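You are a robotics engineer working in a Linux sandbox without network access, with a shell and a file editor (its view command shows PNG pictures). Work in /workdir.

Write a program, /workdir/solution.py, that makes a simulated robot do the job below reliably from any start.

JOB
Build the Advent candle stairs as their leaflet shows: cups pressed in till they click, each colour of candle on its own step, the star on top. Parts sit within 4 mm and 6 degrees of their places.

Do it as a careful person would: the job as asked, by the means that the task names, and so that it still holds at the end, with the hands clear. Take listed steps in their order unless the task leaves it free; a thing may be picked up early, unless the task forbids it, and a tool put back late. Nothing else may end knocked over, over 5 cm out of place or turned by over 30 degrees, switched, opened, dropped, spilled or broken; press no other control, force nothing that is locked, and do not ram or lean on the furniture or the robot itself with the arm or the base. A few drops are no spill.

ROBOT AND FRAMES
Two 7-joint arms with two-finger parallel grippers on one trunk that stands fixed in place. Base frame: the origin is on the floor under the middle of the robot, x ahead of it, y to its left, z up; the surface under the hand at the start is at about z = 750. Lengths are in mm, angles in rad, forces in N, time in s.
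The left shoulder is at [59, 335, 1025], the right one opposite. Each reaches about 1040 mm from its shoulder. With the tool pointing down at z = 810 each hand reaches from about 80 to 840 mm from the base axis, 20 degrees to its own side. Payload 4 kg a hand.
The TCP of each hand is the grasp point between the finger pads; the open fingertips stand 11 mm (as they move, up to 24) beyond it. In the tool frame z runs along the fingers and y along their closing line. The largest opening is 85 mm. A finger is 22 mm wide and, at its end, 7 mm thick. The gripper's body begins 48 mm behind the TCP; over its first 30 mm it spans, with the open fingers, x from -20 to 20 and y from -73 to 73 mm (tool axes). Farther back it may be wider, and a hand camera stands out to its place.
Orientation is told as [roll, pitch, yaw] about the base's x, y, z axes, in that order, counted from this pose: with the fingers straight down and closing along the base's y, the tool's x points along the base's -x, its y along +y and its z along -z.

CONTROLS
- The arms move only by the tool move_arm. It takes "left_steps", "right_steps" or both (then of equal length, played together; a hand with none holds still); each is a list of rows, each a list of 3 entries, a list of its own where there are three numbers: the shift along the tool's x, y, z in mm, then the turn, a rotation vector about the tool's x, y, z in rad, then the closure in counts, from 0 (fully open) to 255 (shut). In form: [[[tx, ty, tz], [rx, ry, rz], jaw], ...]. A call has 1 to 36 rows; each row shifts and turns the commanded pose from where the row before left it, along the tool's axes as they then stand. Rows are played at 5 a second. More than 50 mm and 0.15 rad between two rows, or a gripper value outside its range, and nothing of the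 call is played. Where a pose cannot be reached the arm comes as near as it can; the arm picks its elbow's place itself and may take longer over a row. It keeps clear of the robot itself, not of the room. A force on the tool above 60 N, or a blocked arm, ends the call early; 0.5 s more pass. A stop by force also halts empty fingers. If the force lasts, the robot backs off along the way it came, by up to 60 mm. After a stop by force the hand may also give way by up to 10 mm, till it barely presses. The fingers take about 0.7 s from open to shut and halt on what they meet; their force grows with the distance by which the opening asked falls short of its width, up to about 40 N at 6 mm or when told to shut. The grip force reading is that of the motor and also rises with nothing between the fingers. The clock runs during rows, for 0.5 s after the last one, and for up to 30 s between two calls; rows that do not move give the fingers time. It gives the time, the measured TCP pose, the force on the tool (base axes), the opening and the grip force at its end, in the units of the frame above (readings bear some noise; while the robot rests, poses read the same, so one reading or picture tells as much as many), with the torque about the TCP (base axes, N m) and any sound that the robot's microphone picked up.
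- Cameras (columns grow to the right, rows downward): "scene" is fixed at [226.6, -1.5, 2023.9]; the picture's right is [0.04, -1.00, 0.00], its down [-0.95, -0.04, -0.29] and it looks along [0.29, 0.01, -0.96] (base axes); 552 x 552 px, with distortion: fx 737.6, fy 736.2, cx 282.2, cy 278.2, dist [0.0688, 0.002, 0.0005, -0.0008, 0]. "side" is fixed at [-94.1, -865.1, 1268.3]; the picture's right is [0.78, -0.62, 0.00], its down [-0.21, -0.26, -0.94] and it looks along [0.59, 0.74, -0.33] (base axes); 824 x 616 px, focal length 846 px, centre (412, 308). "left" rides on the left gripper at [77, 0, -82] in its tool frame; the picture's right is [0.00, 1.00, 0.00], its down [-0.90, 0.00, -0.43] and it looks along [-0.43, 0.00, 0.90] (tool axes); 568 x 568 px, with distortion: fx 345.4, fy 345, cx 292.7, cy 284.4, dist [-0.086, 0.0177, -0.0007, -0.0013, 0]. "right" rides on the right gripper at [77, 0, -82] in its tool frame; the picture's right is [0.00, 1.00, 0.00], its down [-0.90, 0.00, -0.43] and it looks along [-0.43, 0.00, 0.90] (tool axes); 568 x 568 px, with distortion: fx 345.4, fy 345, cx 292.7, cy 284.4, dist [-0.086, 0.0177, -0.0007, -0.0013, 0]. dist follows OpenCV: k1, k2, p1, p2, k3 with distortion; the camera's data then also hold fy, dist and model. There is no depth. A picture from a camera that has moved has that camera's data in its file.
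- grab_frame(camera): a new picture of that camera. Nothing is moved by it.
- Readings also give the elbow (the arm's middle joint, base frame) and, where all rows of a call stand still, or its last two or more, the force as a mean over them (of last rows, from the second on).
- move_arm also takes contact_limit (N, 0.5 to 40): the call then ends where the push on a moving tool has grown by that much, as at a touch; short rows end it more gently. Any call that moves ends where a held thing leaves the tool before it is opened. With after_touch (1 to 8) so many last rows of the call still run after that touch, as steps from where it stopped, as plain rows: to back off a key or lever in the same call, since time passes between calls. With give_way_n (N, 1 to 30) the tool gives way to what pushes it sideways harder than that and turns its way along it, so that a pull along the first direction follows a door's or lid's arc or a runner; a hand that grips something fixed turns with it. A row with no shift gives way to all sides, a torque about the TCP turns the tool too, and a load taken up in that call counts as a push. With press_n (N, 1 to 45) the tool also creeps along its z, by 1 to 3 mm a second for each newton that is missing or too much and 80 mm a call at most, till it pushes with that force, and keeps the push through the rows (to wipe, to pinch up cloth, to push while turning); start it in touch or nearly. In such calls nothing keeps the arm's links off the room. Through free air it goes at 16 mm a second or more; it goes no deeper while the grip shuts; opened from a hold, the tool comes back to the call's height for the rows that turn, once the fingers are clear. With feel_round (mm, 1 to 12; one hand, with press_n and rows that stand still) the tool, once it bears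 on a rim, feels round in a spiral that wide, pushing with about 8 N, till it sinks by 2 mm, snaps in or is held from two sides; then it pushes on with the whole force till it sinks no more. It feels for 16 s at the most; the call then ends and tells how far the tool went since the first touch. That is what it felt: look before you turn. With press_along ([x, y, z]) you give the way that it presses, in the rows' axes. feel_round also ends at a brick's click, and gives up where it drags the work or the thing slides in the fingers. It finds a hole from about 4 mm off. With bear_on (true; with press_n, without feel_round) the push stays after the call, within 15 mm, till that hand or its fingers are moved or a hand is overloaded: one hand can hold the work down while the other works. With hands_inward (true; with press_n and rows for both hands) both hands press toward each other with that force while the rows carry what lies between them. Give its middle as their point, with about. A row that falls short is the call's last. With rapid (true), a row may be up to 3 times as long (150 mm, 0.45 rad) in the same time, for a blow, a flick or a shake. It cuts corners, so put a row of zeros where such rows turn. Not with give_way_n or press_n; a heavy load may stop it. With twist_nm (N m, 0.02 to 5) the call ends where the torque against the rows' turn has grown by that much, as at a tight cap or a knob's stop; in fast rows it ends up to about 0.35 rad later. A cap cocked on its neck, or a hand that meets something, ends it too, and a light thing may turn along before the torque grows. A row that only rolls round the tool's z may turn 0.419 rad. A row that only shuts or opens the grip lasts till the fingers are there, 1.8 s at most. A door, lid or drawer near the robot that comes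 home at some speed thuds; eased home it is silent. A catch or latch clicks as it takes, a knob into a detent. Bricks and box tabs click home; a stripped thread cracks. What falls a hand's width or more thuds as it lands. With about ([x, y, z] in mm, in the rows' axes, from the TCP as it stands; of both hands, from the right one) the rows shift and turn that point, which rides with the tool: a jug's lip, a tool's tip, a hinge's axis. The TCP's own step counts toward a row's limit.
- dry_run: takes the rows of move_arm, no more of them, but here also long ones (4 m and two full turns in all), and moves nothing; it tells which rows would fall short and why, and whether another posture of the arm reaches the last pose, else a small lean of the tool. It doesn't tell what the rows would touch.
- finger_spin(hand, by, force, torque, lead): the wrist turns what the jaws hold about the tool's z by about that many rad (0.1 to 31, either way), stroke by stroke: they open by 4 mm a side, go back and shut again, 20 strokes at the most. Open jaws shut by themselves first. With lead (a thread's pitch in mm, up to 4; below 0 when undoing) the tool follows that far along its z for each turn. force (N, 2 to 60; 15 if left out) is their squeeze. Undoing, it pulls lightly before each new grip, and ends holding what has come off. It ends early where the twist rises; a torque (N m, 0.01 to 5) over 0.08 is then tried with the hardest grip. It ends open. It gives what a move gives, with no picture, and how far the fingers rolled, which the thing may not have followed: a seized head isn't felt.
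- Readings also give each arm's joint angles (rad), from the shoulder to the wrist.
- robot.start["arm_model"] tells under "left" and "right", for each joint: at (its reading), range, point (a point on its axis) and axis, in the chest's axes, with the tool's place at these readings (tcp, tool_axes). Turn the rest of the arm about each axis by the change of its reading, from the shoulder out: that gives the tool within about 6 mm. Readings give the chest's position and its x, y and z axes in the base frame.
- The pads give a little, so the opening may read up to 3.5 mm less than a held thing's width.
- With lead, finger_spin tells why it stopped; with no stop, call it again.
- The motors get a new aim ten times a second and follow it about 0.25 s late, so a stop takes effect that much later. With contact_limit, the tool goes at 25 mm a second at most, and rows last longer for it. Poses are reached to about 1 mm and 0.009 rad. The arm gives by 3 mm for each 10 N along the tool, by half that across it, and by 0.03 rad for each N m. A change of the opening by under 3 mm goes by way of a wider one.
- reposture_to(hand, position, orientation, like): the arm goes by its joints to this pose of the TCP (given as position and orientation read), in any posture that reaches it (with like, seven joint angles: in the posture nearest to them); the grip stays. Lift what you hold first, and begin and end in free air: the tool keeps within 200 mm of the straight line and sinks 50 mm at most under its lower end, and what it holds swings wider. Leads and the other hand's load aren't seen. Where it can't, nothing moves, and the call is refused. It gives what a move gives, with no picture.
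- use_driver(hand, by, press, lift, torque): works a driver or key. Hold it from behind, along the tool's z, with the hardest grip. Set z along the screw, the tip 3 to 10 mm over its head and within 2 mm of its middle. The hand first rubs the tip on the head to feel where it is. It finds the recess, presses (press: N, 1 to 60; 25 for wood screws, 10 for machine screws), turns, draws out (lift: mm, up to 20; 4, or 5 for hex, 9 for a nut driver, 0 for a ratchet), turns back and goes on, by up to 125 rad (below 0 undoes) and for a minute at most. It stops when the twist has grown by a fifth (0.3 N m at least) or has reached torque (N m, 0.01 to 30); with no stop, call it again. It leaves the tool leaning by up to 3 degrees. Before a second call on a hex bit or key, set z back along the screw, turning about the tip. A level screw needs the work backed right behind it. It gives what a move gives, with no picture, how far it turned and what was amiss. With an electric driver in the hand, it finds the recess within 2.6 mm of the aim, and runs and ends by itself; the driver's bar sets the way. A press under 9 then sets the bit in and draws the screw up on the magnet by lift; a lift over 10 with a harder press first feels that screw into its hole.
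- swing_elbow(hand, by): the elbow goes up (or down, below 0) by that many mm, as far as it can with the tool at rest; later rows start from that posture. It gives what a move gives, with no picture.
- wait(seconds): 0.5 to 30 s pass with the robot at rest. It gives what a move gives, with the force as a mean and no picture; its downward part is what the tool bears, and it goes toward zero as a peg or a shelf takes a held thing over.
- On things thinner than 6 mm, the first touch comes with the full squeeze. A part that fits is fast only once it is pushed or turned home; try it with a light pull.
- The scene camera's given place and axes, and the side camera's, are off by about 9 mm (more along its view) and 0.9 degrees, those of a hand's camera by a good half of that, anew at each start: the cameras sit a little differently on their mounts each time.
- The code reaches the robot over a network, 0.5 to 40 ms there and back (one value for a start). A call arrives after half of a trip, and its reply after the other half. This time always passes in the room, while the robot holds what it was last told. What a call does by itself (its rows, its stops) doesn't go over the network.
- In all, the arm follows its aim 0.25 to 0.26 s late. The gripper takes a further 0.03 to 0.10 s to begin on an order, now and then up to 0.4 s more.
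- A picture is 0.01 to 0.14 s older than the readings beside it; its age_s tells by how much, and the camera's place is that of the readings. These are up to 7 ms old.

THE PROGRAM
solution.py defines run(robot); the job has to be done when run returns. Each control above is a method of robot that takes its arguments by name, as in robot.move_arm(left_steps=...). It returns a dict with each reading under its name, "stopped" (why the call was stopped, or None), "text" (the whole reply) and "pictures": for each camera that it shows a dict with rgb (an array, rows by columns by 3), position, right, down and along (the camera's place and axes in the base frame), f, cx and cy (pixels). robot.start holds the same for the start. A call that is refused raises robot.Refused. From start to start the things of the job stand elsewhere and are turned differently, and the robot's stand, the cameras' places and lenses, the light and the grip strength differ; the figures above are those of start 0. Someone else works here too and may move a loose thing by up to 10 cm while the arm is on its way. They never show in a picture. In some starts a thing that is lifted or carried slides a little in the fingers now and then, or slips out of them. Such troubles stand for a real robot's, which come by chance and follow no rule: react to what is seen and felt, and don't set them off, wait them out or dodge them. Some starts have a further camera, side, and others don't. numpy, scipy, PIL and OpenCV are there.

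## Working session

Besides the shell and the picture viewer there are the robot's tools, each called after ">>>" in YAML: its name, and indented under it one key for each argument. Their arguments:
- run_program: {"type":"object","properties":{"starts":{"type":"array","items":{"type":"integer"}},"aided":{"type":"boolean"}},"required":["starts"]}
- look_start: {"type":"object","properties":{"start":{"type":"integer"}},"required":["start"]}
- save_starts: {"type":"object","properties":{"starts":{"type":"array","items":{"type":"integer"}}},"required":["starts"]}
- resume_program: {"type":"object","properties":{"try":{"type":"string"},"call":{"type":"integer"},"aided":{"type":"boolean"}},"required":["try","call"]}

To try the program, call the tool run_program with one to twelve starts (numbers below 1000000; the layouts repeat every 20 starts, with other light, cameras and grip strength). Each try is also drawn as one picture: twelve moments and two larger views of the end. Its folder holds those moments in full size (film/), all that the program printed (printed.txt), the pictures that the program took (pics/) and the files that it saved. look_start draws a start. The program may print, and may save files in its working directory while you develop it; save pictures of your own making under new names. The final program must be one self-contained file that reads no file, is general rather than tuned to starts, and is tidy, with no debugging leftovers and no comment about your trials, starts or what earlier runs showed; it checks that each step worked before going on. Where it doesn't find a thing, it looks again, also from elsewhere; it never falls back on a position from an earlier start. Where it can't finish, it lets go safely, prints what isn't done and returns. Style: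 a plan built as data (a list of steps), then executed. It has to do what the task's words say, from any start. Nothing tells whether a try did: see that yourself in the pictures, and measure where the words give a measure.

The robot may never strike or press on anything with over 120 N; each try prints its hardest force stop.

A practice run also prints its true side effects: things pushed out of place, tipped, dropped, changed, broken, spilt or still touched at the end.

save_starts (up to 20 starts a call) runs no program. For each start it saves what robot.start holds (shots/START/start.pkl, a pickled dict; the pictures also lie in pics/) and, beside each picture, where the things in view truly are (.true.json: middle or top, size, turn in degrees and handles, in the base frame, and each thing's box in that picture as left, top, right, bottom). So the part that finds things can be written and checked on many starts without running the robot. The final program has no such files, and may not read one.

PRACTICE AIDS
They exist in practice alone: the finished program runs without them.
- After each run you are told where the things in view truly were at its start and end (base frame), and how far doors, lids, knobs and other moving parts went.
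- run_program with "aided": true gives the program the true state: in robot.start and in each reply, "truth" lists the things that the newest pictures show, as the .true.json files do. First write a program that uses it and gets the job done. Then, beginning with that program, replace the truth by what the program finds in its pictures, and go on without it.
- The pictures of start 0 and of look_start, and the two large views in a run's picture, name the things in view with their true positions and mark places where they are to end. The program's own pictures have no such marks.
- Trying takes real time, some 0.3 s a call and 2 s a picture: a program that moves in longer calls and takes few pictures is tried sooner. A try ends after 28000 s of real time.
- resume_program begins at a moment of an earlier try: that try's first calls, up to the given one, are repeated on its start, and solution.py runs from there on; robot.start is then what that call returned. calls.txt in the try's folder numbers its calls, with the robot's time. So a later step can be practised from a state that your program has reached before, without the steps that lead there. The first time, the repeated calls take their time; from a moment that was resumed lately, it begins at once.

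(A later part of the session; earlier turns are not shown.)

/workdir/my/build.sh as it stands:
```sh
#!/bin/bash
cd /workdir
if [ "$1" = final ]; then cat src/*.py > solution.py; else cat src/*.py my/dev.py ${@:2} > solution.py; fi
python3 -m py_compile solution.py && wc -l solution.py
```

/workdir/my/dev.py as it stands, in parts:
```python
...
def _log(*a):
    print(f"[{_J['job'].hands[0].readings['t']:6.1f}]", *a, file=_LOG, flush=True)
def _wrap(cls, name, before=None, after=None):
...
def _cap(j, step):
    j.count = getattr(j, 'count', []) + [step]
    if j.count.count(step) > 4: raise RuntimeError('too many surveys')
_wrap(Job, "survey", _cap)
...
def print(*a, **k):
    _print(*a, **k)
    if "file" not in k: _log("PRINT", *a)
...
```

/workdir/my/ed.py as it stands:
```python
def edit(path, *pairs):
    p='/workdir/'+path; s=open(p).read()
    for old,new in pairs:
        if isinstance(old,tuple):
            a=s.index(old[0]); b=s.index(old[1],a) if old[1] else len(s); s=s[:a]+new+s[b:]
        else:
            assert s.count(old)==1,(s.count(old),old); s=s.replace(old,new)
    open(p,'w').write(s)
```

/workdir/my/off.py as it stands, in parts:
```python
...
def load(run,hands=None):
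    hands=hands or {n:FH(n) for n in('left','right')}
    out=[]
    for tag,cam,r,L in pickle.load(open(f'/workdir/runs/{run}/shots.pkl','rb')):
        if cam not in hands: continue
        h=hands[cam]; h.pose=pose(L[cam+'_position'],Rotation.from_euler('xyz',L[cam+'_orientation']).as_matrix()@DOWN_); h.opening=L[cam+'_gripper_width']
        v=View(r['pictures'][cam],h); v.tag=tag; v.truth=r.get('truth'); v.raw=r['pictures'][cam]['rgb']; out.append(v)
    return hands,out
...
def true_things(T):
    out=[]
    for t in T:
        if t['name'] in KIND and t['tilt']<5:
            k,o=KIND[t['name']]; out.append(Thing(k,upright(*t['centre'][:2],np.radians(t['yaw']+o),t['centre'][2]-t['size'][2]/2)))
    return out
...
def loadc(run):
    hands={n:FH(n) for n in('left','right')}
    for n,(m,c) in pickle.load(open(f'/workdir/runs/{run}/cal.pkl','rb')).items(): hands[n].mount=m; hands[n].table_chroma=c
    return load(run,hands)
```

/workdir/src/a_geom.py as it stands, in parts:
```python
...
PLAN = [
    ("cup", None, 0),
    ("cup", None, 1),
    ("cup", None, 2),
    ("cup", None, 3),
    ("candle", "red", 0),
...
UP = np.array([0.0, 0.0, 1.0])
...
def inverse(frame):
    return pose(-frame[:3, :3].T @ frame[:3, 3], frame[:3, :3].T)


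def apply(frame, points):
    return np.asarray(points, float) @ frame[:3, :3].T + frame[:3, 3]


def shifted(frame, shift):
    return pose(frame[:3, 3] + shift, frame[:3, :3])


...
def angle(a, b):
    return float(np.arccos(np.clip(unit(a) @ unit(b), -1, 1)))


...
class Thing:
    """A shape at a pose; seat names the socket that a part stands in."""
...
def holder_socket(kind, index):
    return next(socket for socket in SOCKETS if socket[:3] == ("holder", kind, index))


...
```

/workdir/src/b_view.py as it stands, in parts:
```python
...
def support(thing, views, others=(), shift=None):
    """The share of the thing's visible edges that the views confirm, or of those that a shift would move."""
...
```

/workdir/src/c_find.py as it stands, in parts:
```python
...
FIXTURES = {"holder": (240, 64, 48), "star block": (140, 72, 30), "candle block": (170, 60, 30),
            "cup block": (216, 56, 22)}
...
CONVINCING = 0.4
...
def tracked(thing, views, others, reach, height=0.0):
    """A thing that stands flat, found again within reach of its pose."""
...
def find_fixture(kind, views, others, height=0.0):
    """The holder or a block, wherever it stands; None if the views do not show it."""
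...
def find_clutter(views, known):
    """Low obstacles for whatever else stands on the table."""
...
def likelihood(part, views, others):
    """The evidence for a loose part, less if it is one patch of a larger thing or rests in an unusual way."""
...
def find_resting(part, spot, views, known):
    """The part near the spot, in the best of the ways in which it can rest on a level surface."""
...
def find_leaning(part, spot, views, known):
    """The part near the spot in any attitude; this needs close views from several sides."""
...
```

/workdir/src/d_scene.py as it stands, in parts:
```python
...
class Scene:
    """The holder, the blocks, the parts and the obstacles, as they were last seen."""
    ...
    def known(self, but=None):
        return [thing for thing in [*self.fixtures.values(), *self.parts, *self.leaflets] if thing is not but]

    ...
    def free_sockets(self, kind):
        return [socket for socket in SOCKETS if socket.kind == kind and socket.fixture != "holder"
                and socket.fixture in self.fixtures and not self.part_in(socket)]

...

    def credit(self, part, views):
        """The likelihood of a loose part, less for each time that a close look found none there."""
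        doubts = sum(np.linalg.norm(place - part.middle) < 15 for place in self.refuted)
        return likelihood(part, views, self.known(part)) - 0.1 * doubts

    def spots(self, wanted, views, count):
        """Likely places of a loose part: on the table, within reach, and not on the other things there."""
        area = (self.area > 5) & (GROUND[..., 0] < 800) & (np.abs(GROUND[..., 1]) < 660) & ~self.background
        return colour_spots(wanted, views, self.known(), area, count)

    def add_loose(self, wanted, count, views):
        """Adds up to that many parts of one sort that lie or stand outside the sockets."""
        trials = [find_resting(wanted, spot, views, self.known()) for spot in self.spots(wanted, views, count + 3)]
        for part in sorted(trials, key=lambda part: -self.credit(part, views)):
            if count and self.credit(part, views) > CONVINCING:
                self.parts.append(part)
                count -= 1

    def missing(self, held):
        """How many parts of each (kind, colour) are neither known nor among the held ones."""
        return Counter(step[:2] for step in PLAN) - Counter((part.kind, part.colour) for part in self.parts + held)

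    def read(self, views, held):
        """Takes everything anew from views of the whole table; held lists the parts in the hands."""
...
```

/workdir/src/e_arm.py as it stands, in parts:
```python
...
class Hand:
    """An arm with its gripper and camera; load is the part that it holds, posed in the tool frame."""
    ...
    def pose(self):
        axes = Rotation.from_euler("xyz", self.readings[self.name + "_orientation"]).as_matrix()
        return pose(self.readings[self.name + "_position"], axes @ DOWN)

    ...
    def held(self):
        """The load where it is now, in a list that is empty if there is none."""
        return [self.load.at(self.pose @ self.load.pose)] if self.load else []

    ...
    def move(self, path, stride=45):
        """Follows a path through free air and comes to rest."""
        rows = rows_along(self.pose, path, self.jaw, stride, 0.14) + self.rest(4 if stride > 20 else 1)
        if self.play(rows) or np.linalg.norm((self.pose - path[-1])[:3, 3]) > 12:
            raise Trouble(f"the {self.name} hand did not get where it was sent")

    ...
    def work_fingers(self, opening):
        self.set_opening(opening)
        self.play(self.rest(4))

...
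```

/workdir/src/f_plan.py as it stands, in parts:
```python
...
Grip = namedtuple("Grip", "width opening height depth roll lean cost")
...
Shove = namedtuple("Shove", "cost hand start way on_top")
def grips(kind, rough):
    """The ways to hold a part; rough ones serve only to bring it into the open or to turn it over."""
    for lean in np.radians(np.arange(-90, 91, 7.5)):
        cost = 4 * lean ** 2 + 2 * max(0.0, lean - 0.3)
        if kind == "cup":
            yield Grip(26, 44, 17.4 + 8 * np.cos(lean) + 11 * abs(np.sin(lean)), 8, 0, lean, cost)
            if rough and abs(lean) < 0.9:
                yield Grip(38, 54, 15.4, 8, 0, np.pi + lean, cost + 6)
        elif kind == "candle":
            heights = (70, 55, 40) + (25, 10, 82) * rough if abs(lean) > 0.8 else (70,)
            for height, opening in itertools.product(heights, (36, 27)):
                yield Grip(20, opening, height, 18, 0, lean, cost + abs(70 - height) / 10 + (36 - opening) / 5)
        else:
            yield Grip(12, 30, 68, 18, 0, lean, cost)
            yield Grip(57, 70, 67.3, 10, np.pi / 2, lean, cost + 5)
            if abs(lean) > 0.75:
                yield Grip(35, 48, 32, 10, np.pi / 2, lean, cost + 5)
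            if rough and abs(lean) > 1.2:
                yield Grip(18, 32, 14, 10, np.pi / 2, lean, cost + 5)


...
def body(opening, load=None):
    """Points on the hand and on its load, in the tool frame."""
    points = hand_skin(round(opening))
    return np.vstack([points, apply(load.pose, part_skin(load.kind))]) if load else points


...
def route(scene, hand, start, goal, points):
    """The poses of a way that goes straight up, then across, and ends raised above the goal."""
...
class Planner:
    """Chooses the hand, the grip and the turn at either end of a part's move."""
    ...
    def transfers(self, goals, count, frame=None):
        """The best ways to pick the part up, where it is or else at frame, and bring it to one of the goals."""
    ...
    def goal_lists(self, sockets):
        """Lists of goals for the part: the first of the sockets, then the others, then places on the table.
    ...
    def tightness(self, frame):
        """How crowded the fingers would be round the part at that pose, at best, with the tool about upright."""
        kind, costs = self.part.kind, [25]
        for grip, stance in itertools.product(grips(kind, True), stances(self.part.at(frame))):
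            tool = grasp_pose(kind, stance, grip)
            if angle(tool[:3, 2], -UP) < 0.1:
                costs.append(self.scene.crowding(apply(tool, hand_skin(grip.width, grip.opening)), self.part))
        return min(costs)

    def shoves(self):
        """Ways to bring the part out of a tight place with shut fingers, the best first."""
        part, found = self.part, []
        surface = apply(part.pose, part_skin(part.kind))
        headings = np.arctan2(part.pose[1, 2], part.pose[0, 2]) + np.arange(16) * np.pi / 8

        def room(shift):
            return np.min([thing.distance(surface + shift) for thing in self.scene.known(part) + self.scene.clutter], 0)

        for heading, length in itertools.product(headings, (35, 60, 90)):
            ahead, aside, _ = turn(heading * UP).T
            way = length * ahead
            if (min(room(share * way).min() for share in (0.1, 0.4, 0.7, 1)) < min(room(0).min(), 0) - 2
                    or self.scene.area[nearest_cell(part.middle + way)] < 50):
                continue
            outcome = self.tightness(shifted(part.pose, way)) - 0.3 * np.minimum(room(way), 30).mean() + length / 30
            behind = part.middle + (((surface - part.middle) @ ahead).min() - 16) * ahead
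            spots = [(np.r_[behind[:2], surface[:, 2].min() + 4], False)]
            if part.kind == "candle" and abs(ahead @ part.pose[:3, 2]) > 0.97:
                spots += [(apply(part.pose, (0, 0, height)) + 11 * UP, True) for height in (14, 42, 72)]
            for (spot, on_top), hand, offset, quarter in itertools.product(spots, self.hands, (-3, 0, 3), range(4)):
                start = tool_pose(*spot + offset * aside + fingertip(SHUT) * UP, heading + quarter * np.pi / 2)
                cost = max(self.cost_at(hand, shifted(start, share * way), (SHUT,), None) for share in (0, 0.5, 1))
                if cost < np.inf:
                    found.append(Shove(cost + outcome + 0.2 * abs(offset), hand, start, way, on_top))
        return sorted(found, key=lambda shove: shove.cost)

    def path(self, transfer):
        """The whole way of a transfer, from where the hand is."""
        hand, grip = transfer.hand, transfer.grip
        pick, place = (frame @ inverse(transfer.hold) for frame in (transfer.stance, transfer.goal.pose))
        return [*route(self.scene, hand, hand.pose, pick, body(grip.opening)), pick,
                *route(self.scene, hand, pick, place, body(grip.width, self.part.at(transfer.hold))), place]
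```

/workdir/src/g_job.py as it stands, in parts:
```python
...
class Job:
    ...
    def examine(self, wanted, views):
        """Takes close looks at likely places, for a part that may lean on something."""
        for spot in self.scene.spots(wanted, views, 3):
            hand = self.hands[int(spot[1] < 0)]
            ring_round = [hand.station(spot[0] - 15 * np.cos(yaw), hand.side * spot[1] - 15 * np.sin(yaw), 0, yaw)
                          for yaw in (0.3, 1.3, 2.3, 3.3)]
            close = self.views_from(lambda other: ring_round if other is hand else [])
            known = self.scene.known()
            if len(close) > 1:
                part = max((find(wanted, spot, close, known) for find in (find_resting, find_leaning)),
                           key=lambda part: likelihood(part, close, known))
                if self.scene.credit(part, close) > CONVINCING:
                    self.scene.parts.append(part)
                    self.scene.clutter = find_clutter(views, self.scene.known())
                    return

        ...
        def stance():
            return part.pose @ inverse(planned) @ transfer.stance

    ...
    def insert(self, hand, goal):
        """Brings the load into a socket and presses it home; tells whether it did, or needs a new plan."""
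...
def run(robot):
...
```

View /workdir/my/t.png

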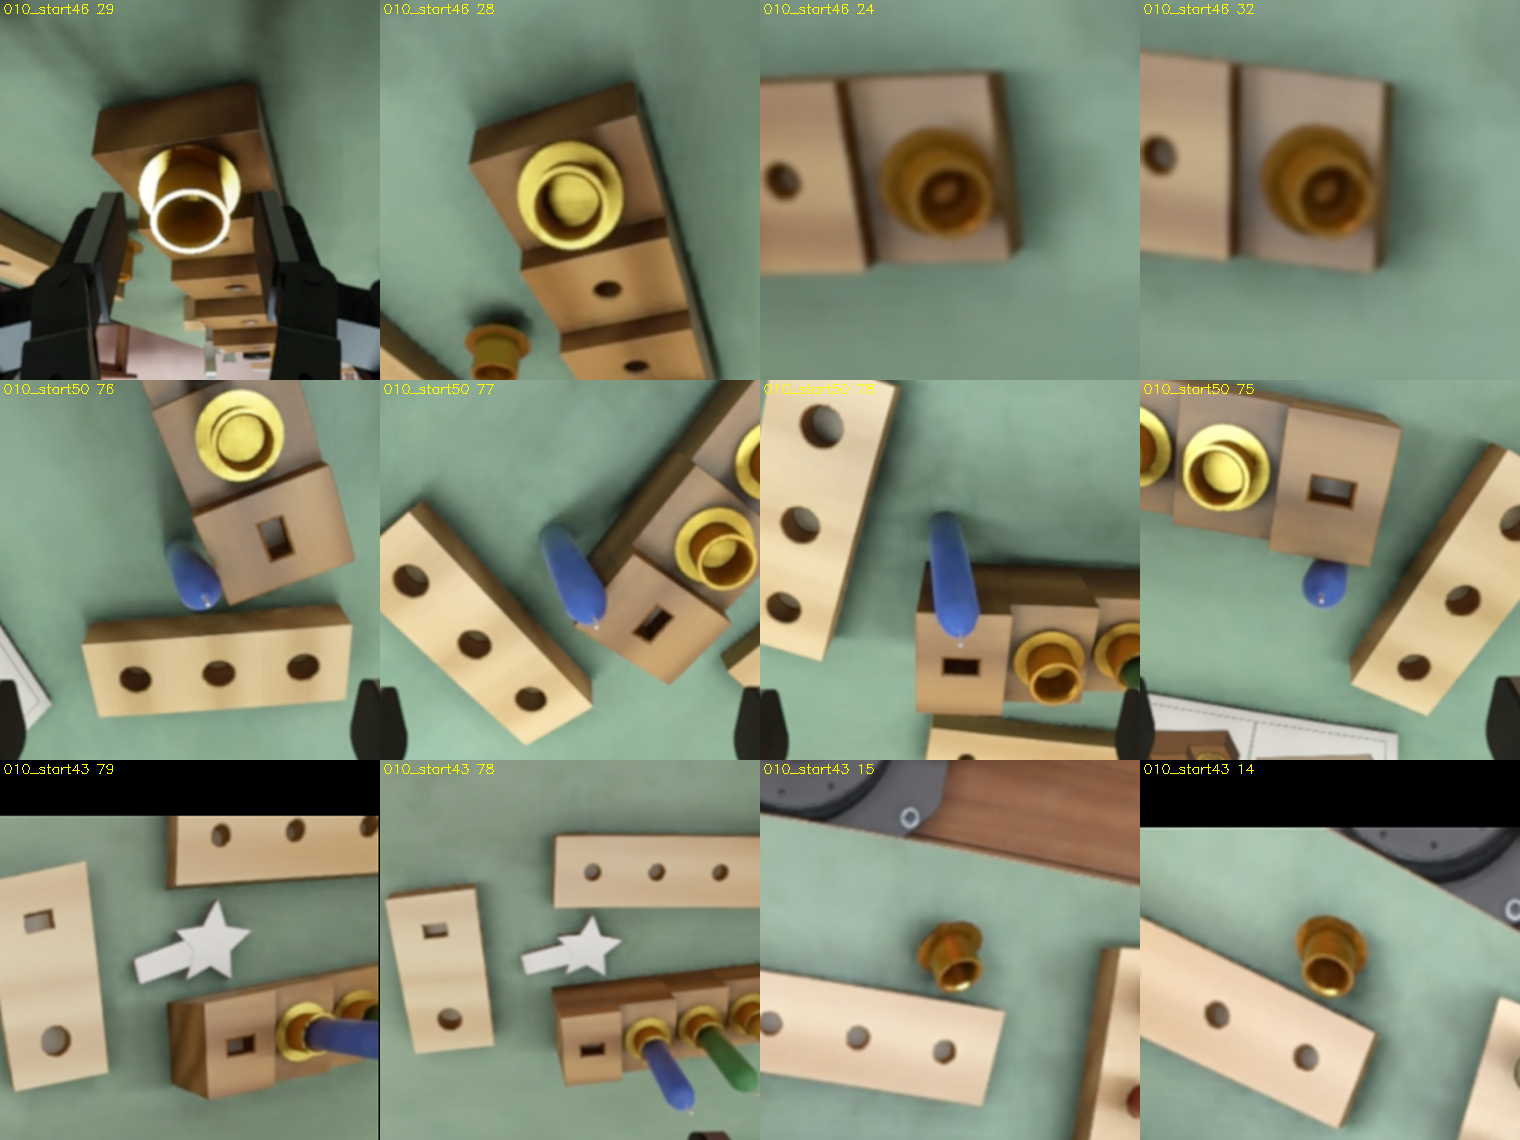

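```bash
cd /workdir; python3 - <<'E'
import sys; sys.path.insert(0,'my')
from ed import edit
edit('src/f_plan.py',("""            yield Grip(26, 44, 17.4 + 8 * np.cos(lean) + 11 * abs(np.sin(lean)), 8, 0, lean, cost)
""","""            for opening in (44, 34):
                height = 17.4 + 8 * np.cos(lean) + 11 * abs(np.sin(lean))
                yield Grip(26, opening, height, 8, 0, lean, cost + (44 - opening) / 3)
"""),
("""                yield Grip(20, opening, height, 18, 0, lean, cost + abs(70 - height) / 10 + (36 - opening) / 5)
""","""                yield Grip(20, opening, height, 18, 0, lean, cost + abs(70 - height) / 10 + (36 - opening) / 5)
            if abs(lean) < 0.3:
                yield Grip(20, 30, 83, 7, 0, lean, cost + 6)
"""),
("itertools.product(headings, (35, 60, 90))","itertools.product(headings, (35, 60, 90, 130, 180))"),
("for share in (0.1, 0.4, 0.7, 1))","for share in shares)"),
("            way = length * ahead\n","            way, shares = length * ahead, np.linspace(0, 1, 2 + length // 25)\n"),
("for share in (0, 0.5, 1))","for share in shares[::-1])"),
("""            if part.kind == "candle" and abs(""","""            if part.kind == "star":
                spots.append((apply(part.pose, (0, 0, 48)) + 7 * UP, True))
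            if part.kind == "candle" and abs("""),
("length / 30\n","length / 40\n"),
("                    found.append(Shove(cost + outcome + 0.2 * abs(offset), hand, start, way, on_top))",
 "                    found.append(Shove(cost + outcome + 0.2 * abs(offset) - 3 * on_top, hand, start, way, on_top))"))
edit('src/d_scene.py',(("    def credit(self, part, views):","    def spots("),'''    def doubts(self, part):
        """How often a close look has not borne out a part at about this place."""
        return sum(np.linalg.norm(place - part.middle) < 15 for place in self.refuted)

'''),
(("        trials = [find_resting(wanted, spot","    def missing("),'''        def credit(part):
            return likelihood(part, views, self.known()) - 0.25 * self.doubts(part)

        trials = [find_resting(wanted, spot, views, self.known()) for spot in self.spots(wanted, views, count + 3)]
        for part in sorted(trials, key=credit, reverse=True):
            if count and credit(part) > CONVINCING + 0.08:
                self.parts.append(part)
                count -= 1

'''))
edit('src/g_job.py',("if self.scene.credit(part, close) > CONVINCING:","if likelihood(part, close, known) - 0.05 * self.scene.doubts(part) > CONVINCING:"))
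E
cat > my/t2.py <<'E'
exec(open('/workdir/my/off.py').read())
def setup(run,a,b,clicked=4):
    hands,V=loadc(run); st=pickle.load(open(f"shots/{int(run.split('start')[1])%20}/start.pkl",'rb'))
    H=[Hand(None,n,st) for n in('left','right')]; sc=Scene(); sc.clicked={holder_socket('cup',i) for i in range(clicked)}
    sc.read(V[a:b+1],[]); return H,V,sc
def show(t):
    a=t.stance@inverse(t.hold); print('  ',t.hand.name,round(t.cost,1),t.grip.width,t.grip.opening,round(t.grip.height),'lean',round(np.degrees(t.grip.lean)),t.goal.socket[:3] if t.goal.socket else (t.goal.pose[:3,3],np.degrees(angle(t.goal.pose[:3,2],UP)).round()))
def plans(H,sc,part,sock):
    P=Planner(sc,H,part); t0=time.time()
    for goals in P.goal_lists([sock,*sc.free_sockets(part.kind)]):
        T=P.transfers(goals,12)
        for t in T[:2]: show(t)
        if T: break
    else:
        for s in P.shoves()[:4]: print('   shove',s.hand.name,round(s.cost,1),s.start[:3,3],s.way,s.on_top)
    print('   cpu',round(time.time()-t0))
E
cat > my/t.py <<'E'
exec(open('/workdir/my/t2.py').read())
H,V,sc=setup('010_start43',74,79); p=[p for p in sc.parts if p.kind=='star'][0]; print(p.middle); plans(H,sc,p,holder_socket('star',4))
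H,V,sc=setup('010_start43',14,19,0); p=[p for p in sc.parts if p.kind=='cup' and p.tilt>.3][0]; print(p.middle); plans(H,sc,p,holder_socket('cup',0))
H,V,sc=setup('010_start50',61,66); sc.parts=[p for p in sc.parts if p.colour!='blue']
p=find_leaning(Thing('candle',pose(),'blue'),np.array([570,230,800.]),V[75:79],sc.known()); print(p.middle,np.degrees(p.tilt),likelihood(p,V[75:79],sc.known())); sc.parts.append(p); sc.clutter=find_clutter(V[61:67],sc.known()); plans(H,sc,p,holder_socket('candle',3))
E
python3 my/t.py
```

```text
[430.15 -19.06 756.  ]
   shove right 19.6 [429.13 -15.19 786.79] [-8.91 33.85  0.  ] True
   shove left 19.8 [429.13 -15.19 786.79] [-8.91 33.85  0.  ] True
   shove right 19.9 [426.23 -15.96 786.79] [-8.91 33.85  0.  ] True
   shove left 20.0 [426.23 -15.96 786.79] [-8.91 33.85  0.  ] True
   cpu 18
[305.53 140.22 766.14]
   left 22.1 26 34 28 lean -15 ('holder', 'cup', 0)
   right 29.3 26 34 28 lean -15 ('holder', 'cup', 0)
   cpu 1
[574.47 233.72 800.83] 12.591007712794019 0.4521965973140046Traceback (most recent call last):
  File "/workdir/my/t.py", line 5, in <module>
    p=find_leaning(Thing('candle',pose(),'blue'),np.array([570,230,800.]),V[75:79],sc.known()); print(p.middle,np.degrees(p.tilt),likelihood(p,V[75:79],sc.known())); sc.parts.append(p); sc.clutter=find_clutter(V[61:67],sc.known()); plans(H,sc,p,holder_socket('candle',3))
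                                                                                                                                                                                                                                        ~~~~~^^^^^^^^^^^^^^^^^^^^^^^^^^^^^^^^^^
  File "<string>", line 10, in plans
  File "/workdir/src/f_plan.py", line 167, in goal_lists
    yield socket_goals(self.scene, sockets[:1])
          ~~~~~~~~~~~~^^^^^^^^^^^^^^^^^^^^^^^^^
  File "/workdir/src/f_plan.py", line 62, in socket_goals
    return [Goal(scene.seat(socket) @ upright(0, 0, yaw, 0), socket, yaw, 0) for socket in sockets
                 ~~~~~~~~~~^^^^^^^^
  File "/workdir/src/d_scene.py", line 24, in seat
    return seated_pose(socket, self.fixtures[socket.fixture])
                               ~~~~~~~~~~~~~^^^^^^^^^^^^^^^^
KeyError: 'holder'
```

```bash
cd /workdir; cat > my/t.py <<'E'
exec(open('/workdir/my/t2.py').read())
H,V,sc=setup('010_start43',80,85); p=[p for p in sc.parts if p.kind=='star'][0]; print(p.middle,[ (c.middle,c.shape.radius) for c in sc.clutter if np.linalg.norm(c.middle-p.middle)<200]); plans(H,sc,p,holder_socket('star',4))
P=Planner(sc,H,p); ax=p.pose[:3,2]
print([(d,round(P.tightness(shifted(p.pose,ax*d)),1)) for d in range(-60,200,15)])
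hands,V=loadc('010_start50'); print([v.tag for v in V[61:67]])
T=true_things(V[63].truth+V[66].truth); h=[t for t in T if t.kind=='holder'][0]; h=tracked(h,V[61:67],[],8); print(support(h,V[61:67]), find_fixture('holder',V[61:67],[]))
E
python3 my/t.py
```

```text
[422.85   4.93 756.  ] []
   shove right 19.4 [421.82   8.8  786.79] [  8.95 -33.84   0.  ] True
   shove left 19.5 [421.82   8.8  786.79] [  8.95 -33.84   0.  ] True
   shove right 19.7 [418.92   8.03 786.79] [  8.95 -33.84   0.  ] True
   shove left 19.9 [418.92   8.03 786.79] [  8.95 -33.84   0.  ] True
   cpu 28
[(-60, 25), (-45, np.float64(5.5)), (-30, 25), (-15, 25), (0, 25), (15, 25), (30, 25), (45, 25), (60, 25), (75, 25), (90, 25), (105, 25), (120, 25), (135, 25), (150, 25), (165, 25), (180, np.float64(3.4)), (195, np.float64(0.3))]
['views_from', 'views_from', 'views_from', 'views_from', 'views_from', 'views_from']
0.6194746737244393 None
```

```bash
cd /workdir; cat > my/t.py <<'E'
exec(open('/workdir/my/t2.py').read())
import re
for run in ['010_start50']+[r.split('/')[-1] for r in sorted(glob.glob('runs/011_*'))]:
    hands,V=loadc(run); V=V[61:67] if run=='010_start50' else V[-6:]
    fx=eval(re.findall(r'leaflets \d (\{.*\})',open(f'runs/{run}/log.txt').read())[-1])
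    T={t.kind:t for v in V for t in true_things(v.truth) if t.kind in FIXTURES}
    oth=[tracked(t,V,[],5) for k,t in T.items() if k!='holder']
    out=[]
    for o in (oth,[]):
        h=find_fixture('holder',V,o); out.append(h and (np.linalg.norm(h.pose[:2,3]-fx['holder'][0]).round(),round(support(h,V),2)))
    print(run,out,round(support(tracked(T['holder'],V,[],5),V),2))
E
python3 my/t.py
```

```text
010_start50 [(np.float64(1.0), np.float64(0.62)), None] 0.62
011_start47 [(np.float64(0.0), np.float64(0.63)), (np.float64(0.0), np.float64(0.63))] 0.63
011_start49 [(np.float64(0.0), np.float64(0.62)), (np.float64(0.0), np.float64(0.62))] 0.62
011_start55 [(np.float64(1.0), np.float64(0.61)), None] 0.61
011_start56 [(np.float64(0.0), np.float64(0.63)), (np.float64(0.0), np.float64(0.63))] 0.63
011_start57 [(np.float64(0.0), np.float64(0.63)), (np.float64(0.0), np.float64(0.63))] 0.63
011_start59 [(np.float64(0.0), np.float64(0.57)), (np.float64(0.0), np.float64(0.57))] 0.57
011_start60 [(np.float64(1.0), np.float64(0.56)), (np.float64(1.0), np.float64(0.56))] 0.56
011_start61 [(np.float64(0.0), np.float64(0.56)), (np.float64(0.0), np.float64(0.56))] 0.56
011_start62 [(np.float64(1.0), np.float64(0.56)), (np.float64(1.0), np.float64(0.56))] 0.56
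011_start70 [(np.float64(0.0), np.float64(0.62)), (np.float64(0.0), np.float64(0.62))] 0.62
```

```bash
cd /workdir; python3 - <<'E'
import sys; sys.path.insert(0,'my')
from ed import edit
edit('src/f_plan.py',("(35, 60, 90, 130, 180)","(20, 35, 50, 70, 95, 130, 180)"),("self.part.kind, [25]","self.part.kind, [50]"))
edit('my/t2.py',("    sc.read(V[a:b+1],[])","    sc.fixtures={t.kind:t for v in V[a:b+1] for t in true_things(v.truth) if t.kind=='holder'}\n    sc.read(V[a:b+1],[])"))
E
cat > my/t.py <<'E'
exec(open('/workdir/my/t2.py').read())
H,V,sc=setup('010_start43',74,79); p=[p for p in sc.parts if p.kind=='star'][0]; print(p.middle); plans(H,sc,p,holder_socket('star',4))
H,V,sc=setup('010_start50',61,66); sc.parts=[p for p in sc.parts if p.colour!='blue']
p=find_leaning(Thing('candle',pose(),'blue'),np.array([570,230,800.]),V[75:79],sc.known()); print(p.middle,np.degrees(p.tilt),likelihood(p,V[75:79],sc.known())); sc.parts.append(p); sc.clutter=find_clutter(V[61:67],sc.known()); plans(H,sc,p,holder_socket('candle',3))
E
python3 my/t.py
```

```text
[430.15 -19.06 756.  ]
   shove right -0.4 [429.13 -15.19 786.79] [  5.09 -19.34   0.  ] True
   shove right -0.1 [426.23 -15.96 786.79] [  5.09 -19.34   0.  ] True
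   shove left -0.1 [429.13 -15.19 786.79] [  5.09 -19.34   0.  ] True
   shove left 0.2 [426.23 -15.96 786.79] [  5.09 -19.34   0.  ] True
   cpu 32
[574.47 233.72 800.83] 12.591119294986349 0.6621578788895306
   left 16.1 20 30 83 lean -15 ('holder', 'candle', 3)
   left 16.2 20 30 83 lean 15 ('holder', 'candle', 3)
   cpu 3
```

```bash
cd /workdir; cat > my/drop.py <<'E'

# ======== development: let go of some parts on their way, to practise recovery
DROPS = set()
def _choose(j, r):
    rng = np.random.default_rng(int(abs(r.start["left_position"][0] * 977 + r.start["right_position"][1] * 13)) + SEED)
    DROPS.update(PLAN[i] for i in [*rng.choice(4, NCUP, replace=False), *4 + rng.choice(4, NCANDLE, replace=False), *[8] * int(rng.random() < PSTAR)])
_wrap(Job, "__init__", _choose)
_wrap(Job, "advance", lambda j, step: _J.__setitem__("step", step))
_travel = Job.travel
def _dropping(j, hand, goal, opening=None):
    load = hand.load
    if load and _J.get("step") in DROPS:
        DROPS.remove(_J["step"])
        rng = np.random.default_rng(int(abs(hand.pose[0, 3] * 1000)))
        path = route(j.scene, hand, hand.pose, goal, body(hand.opening, load))
        n = 1 if rng.random() < 0.4 else int(rng.integers(1, len(path) + 1))
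        hand.move(path[:n], 22)
        _log(f"DROP {load.colour or load.kind} at {hand.held[0].middle} step {n}/{len(path)}")
        hand.load = None; hand.work_fingers(hand.grip.width + 6); hand.load = load; hand.work_fingers(0)
    return _travel(j, hand, goal, opening)
Job.travel = _dropping
E
echo "SEED, NCUP, NCANDLE, PSTAR = 1, 3, 1, 0.6" > my/which.py
sed -i 's/j.count.count(step) > 4/j.count.count(step) > 6/' my/dev.py
my/build.sh dev my/drop.py my/which.py
```

```text
1935 solution.py
```

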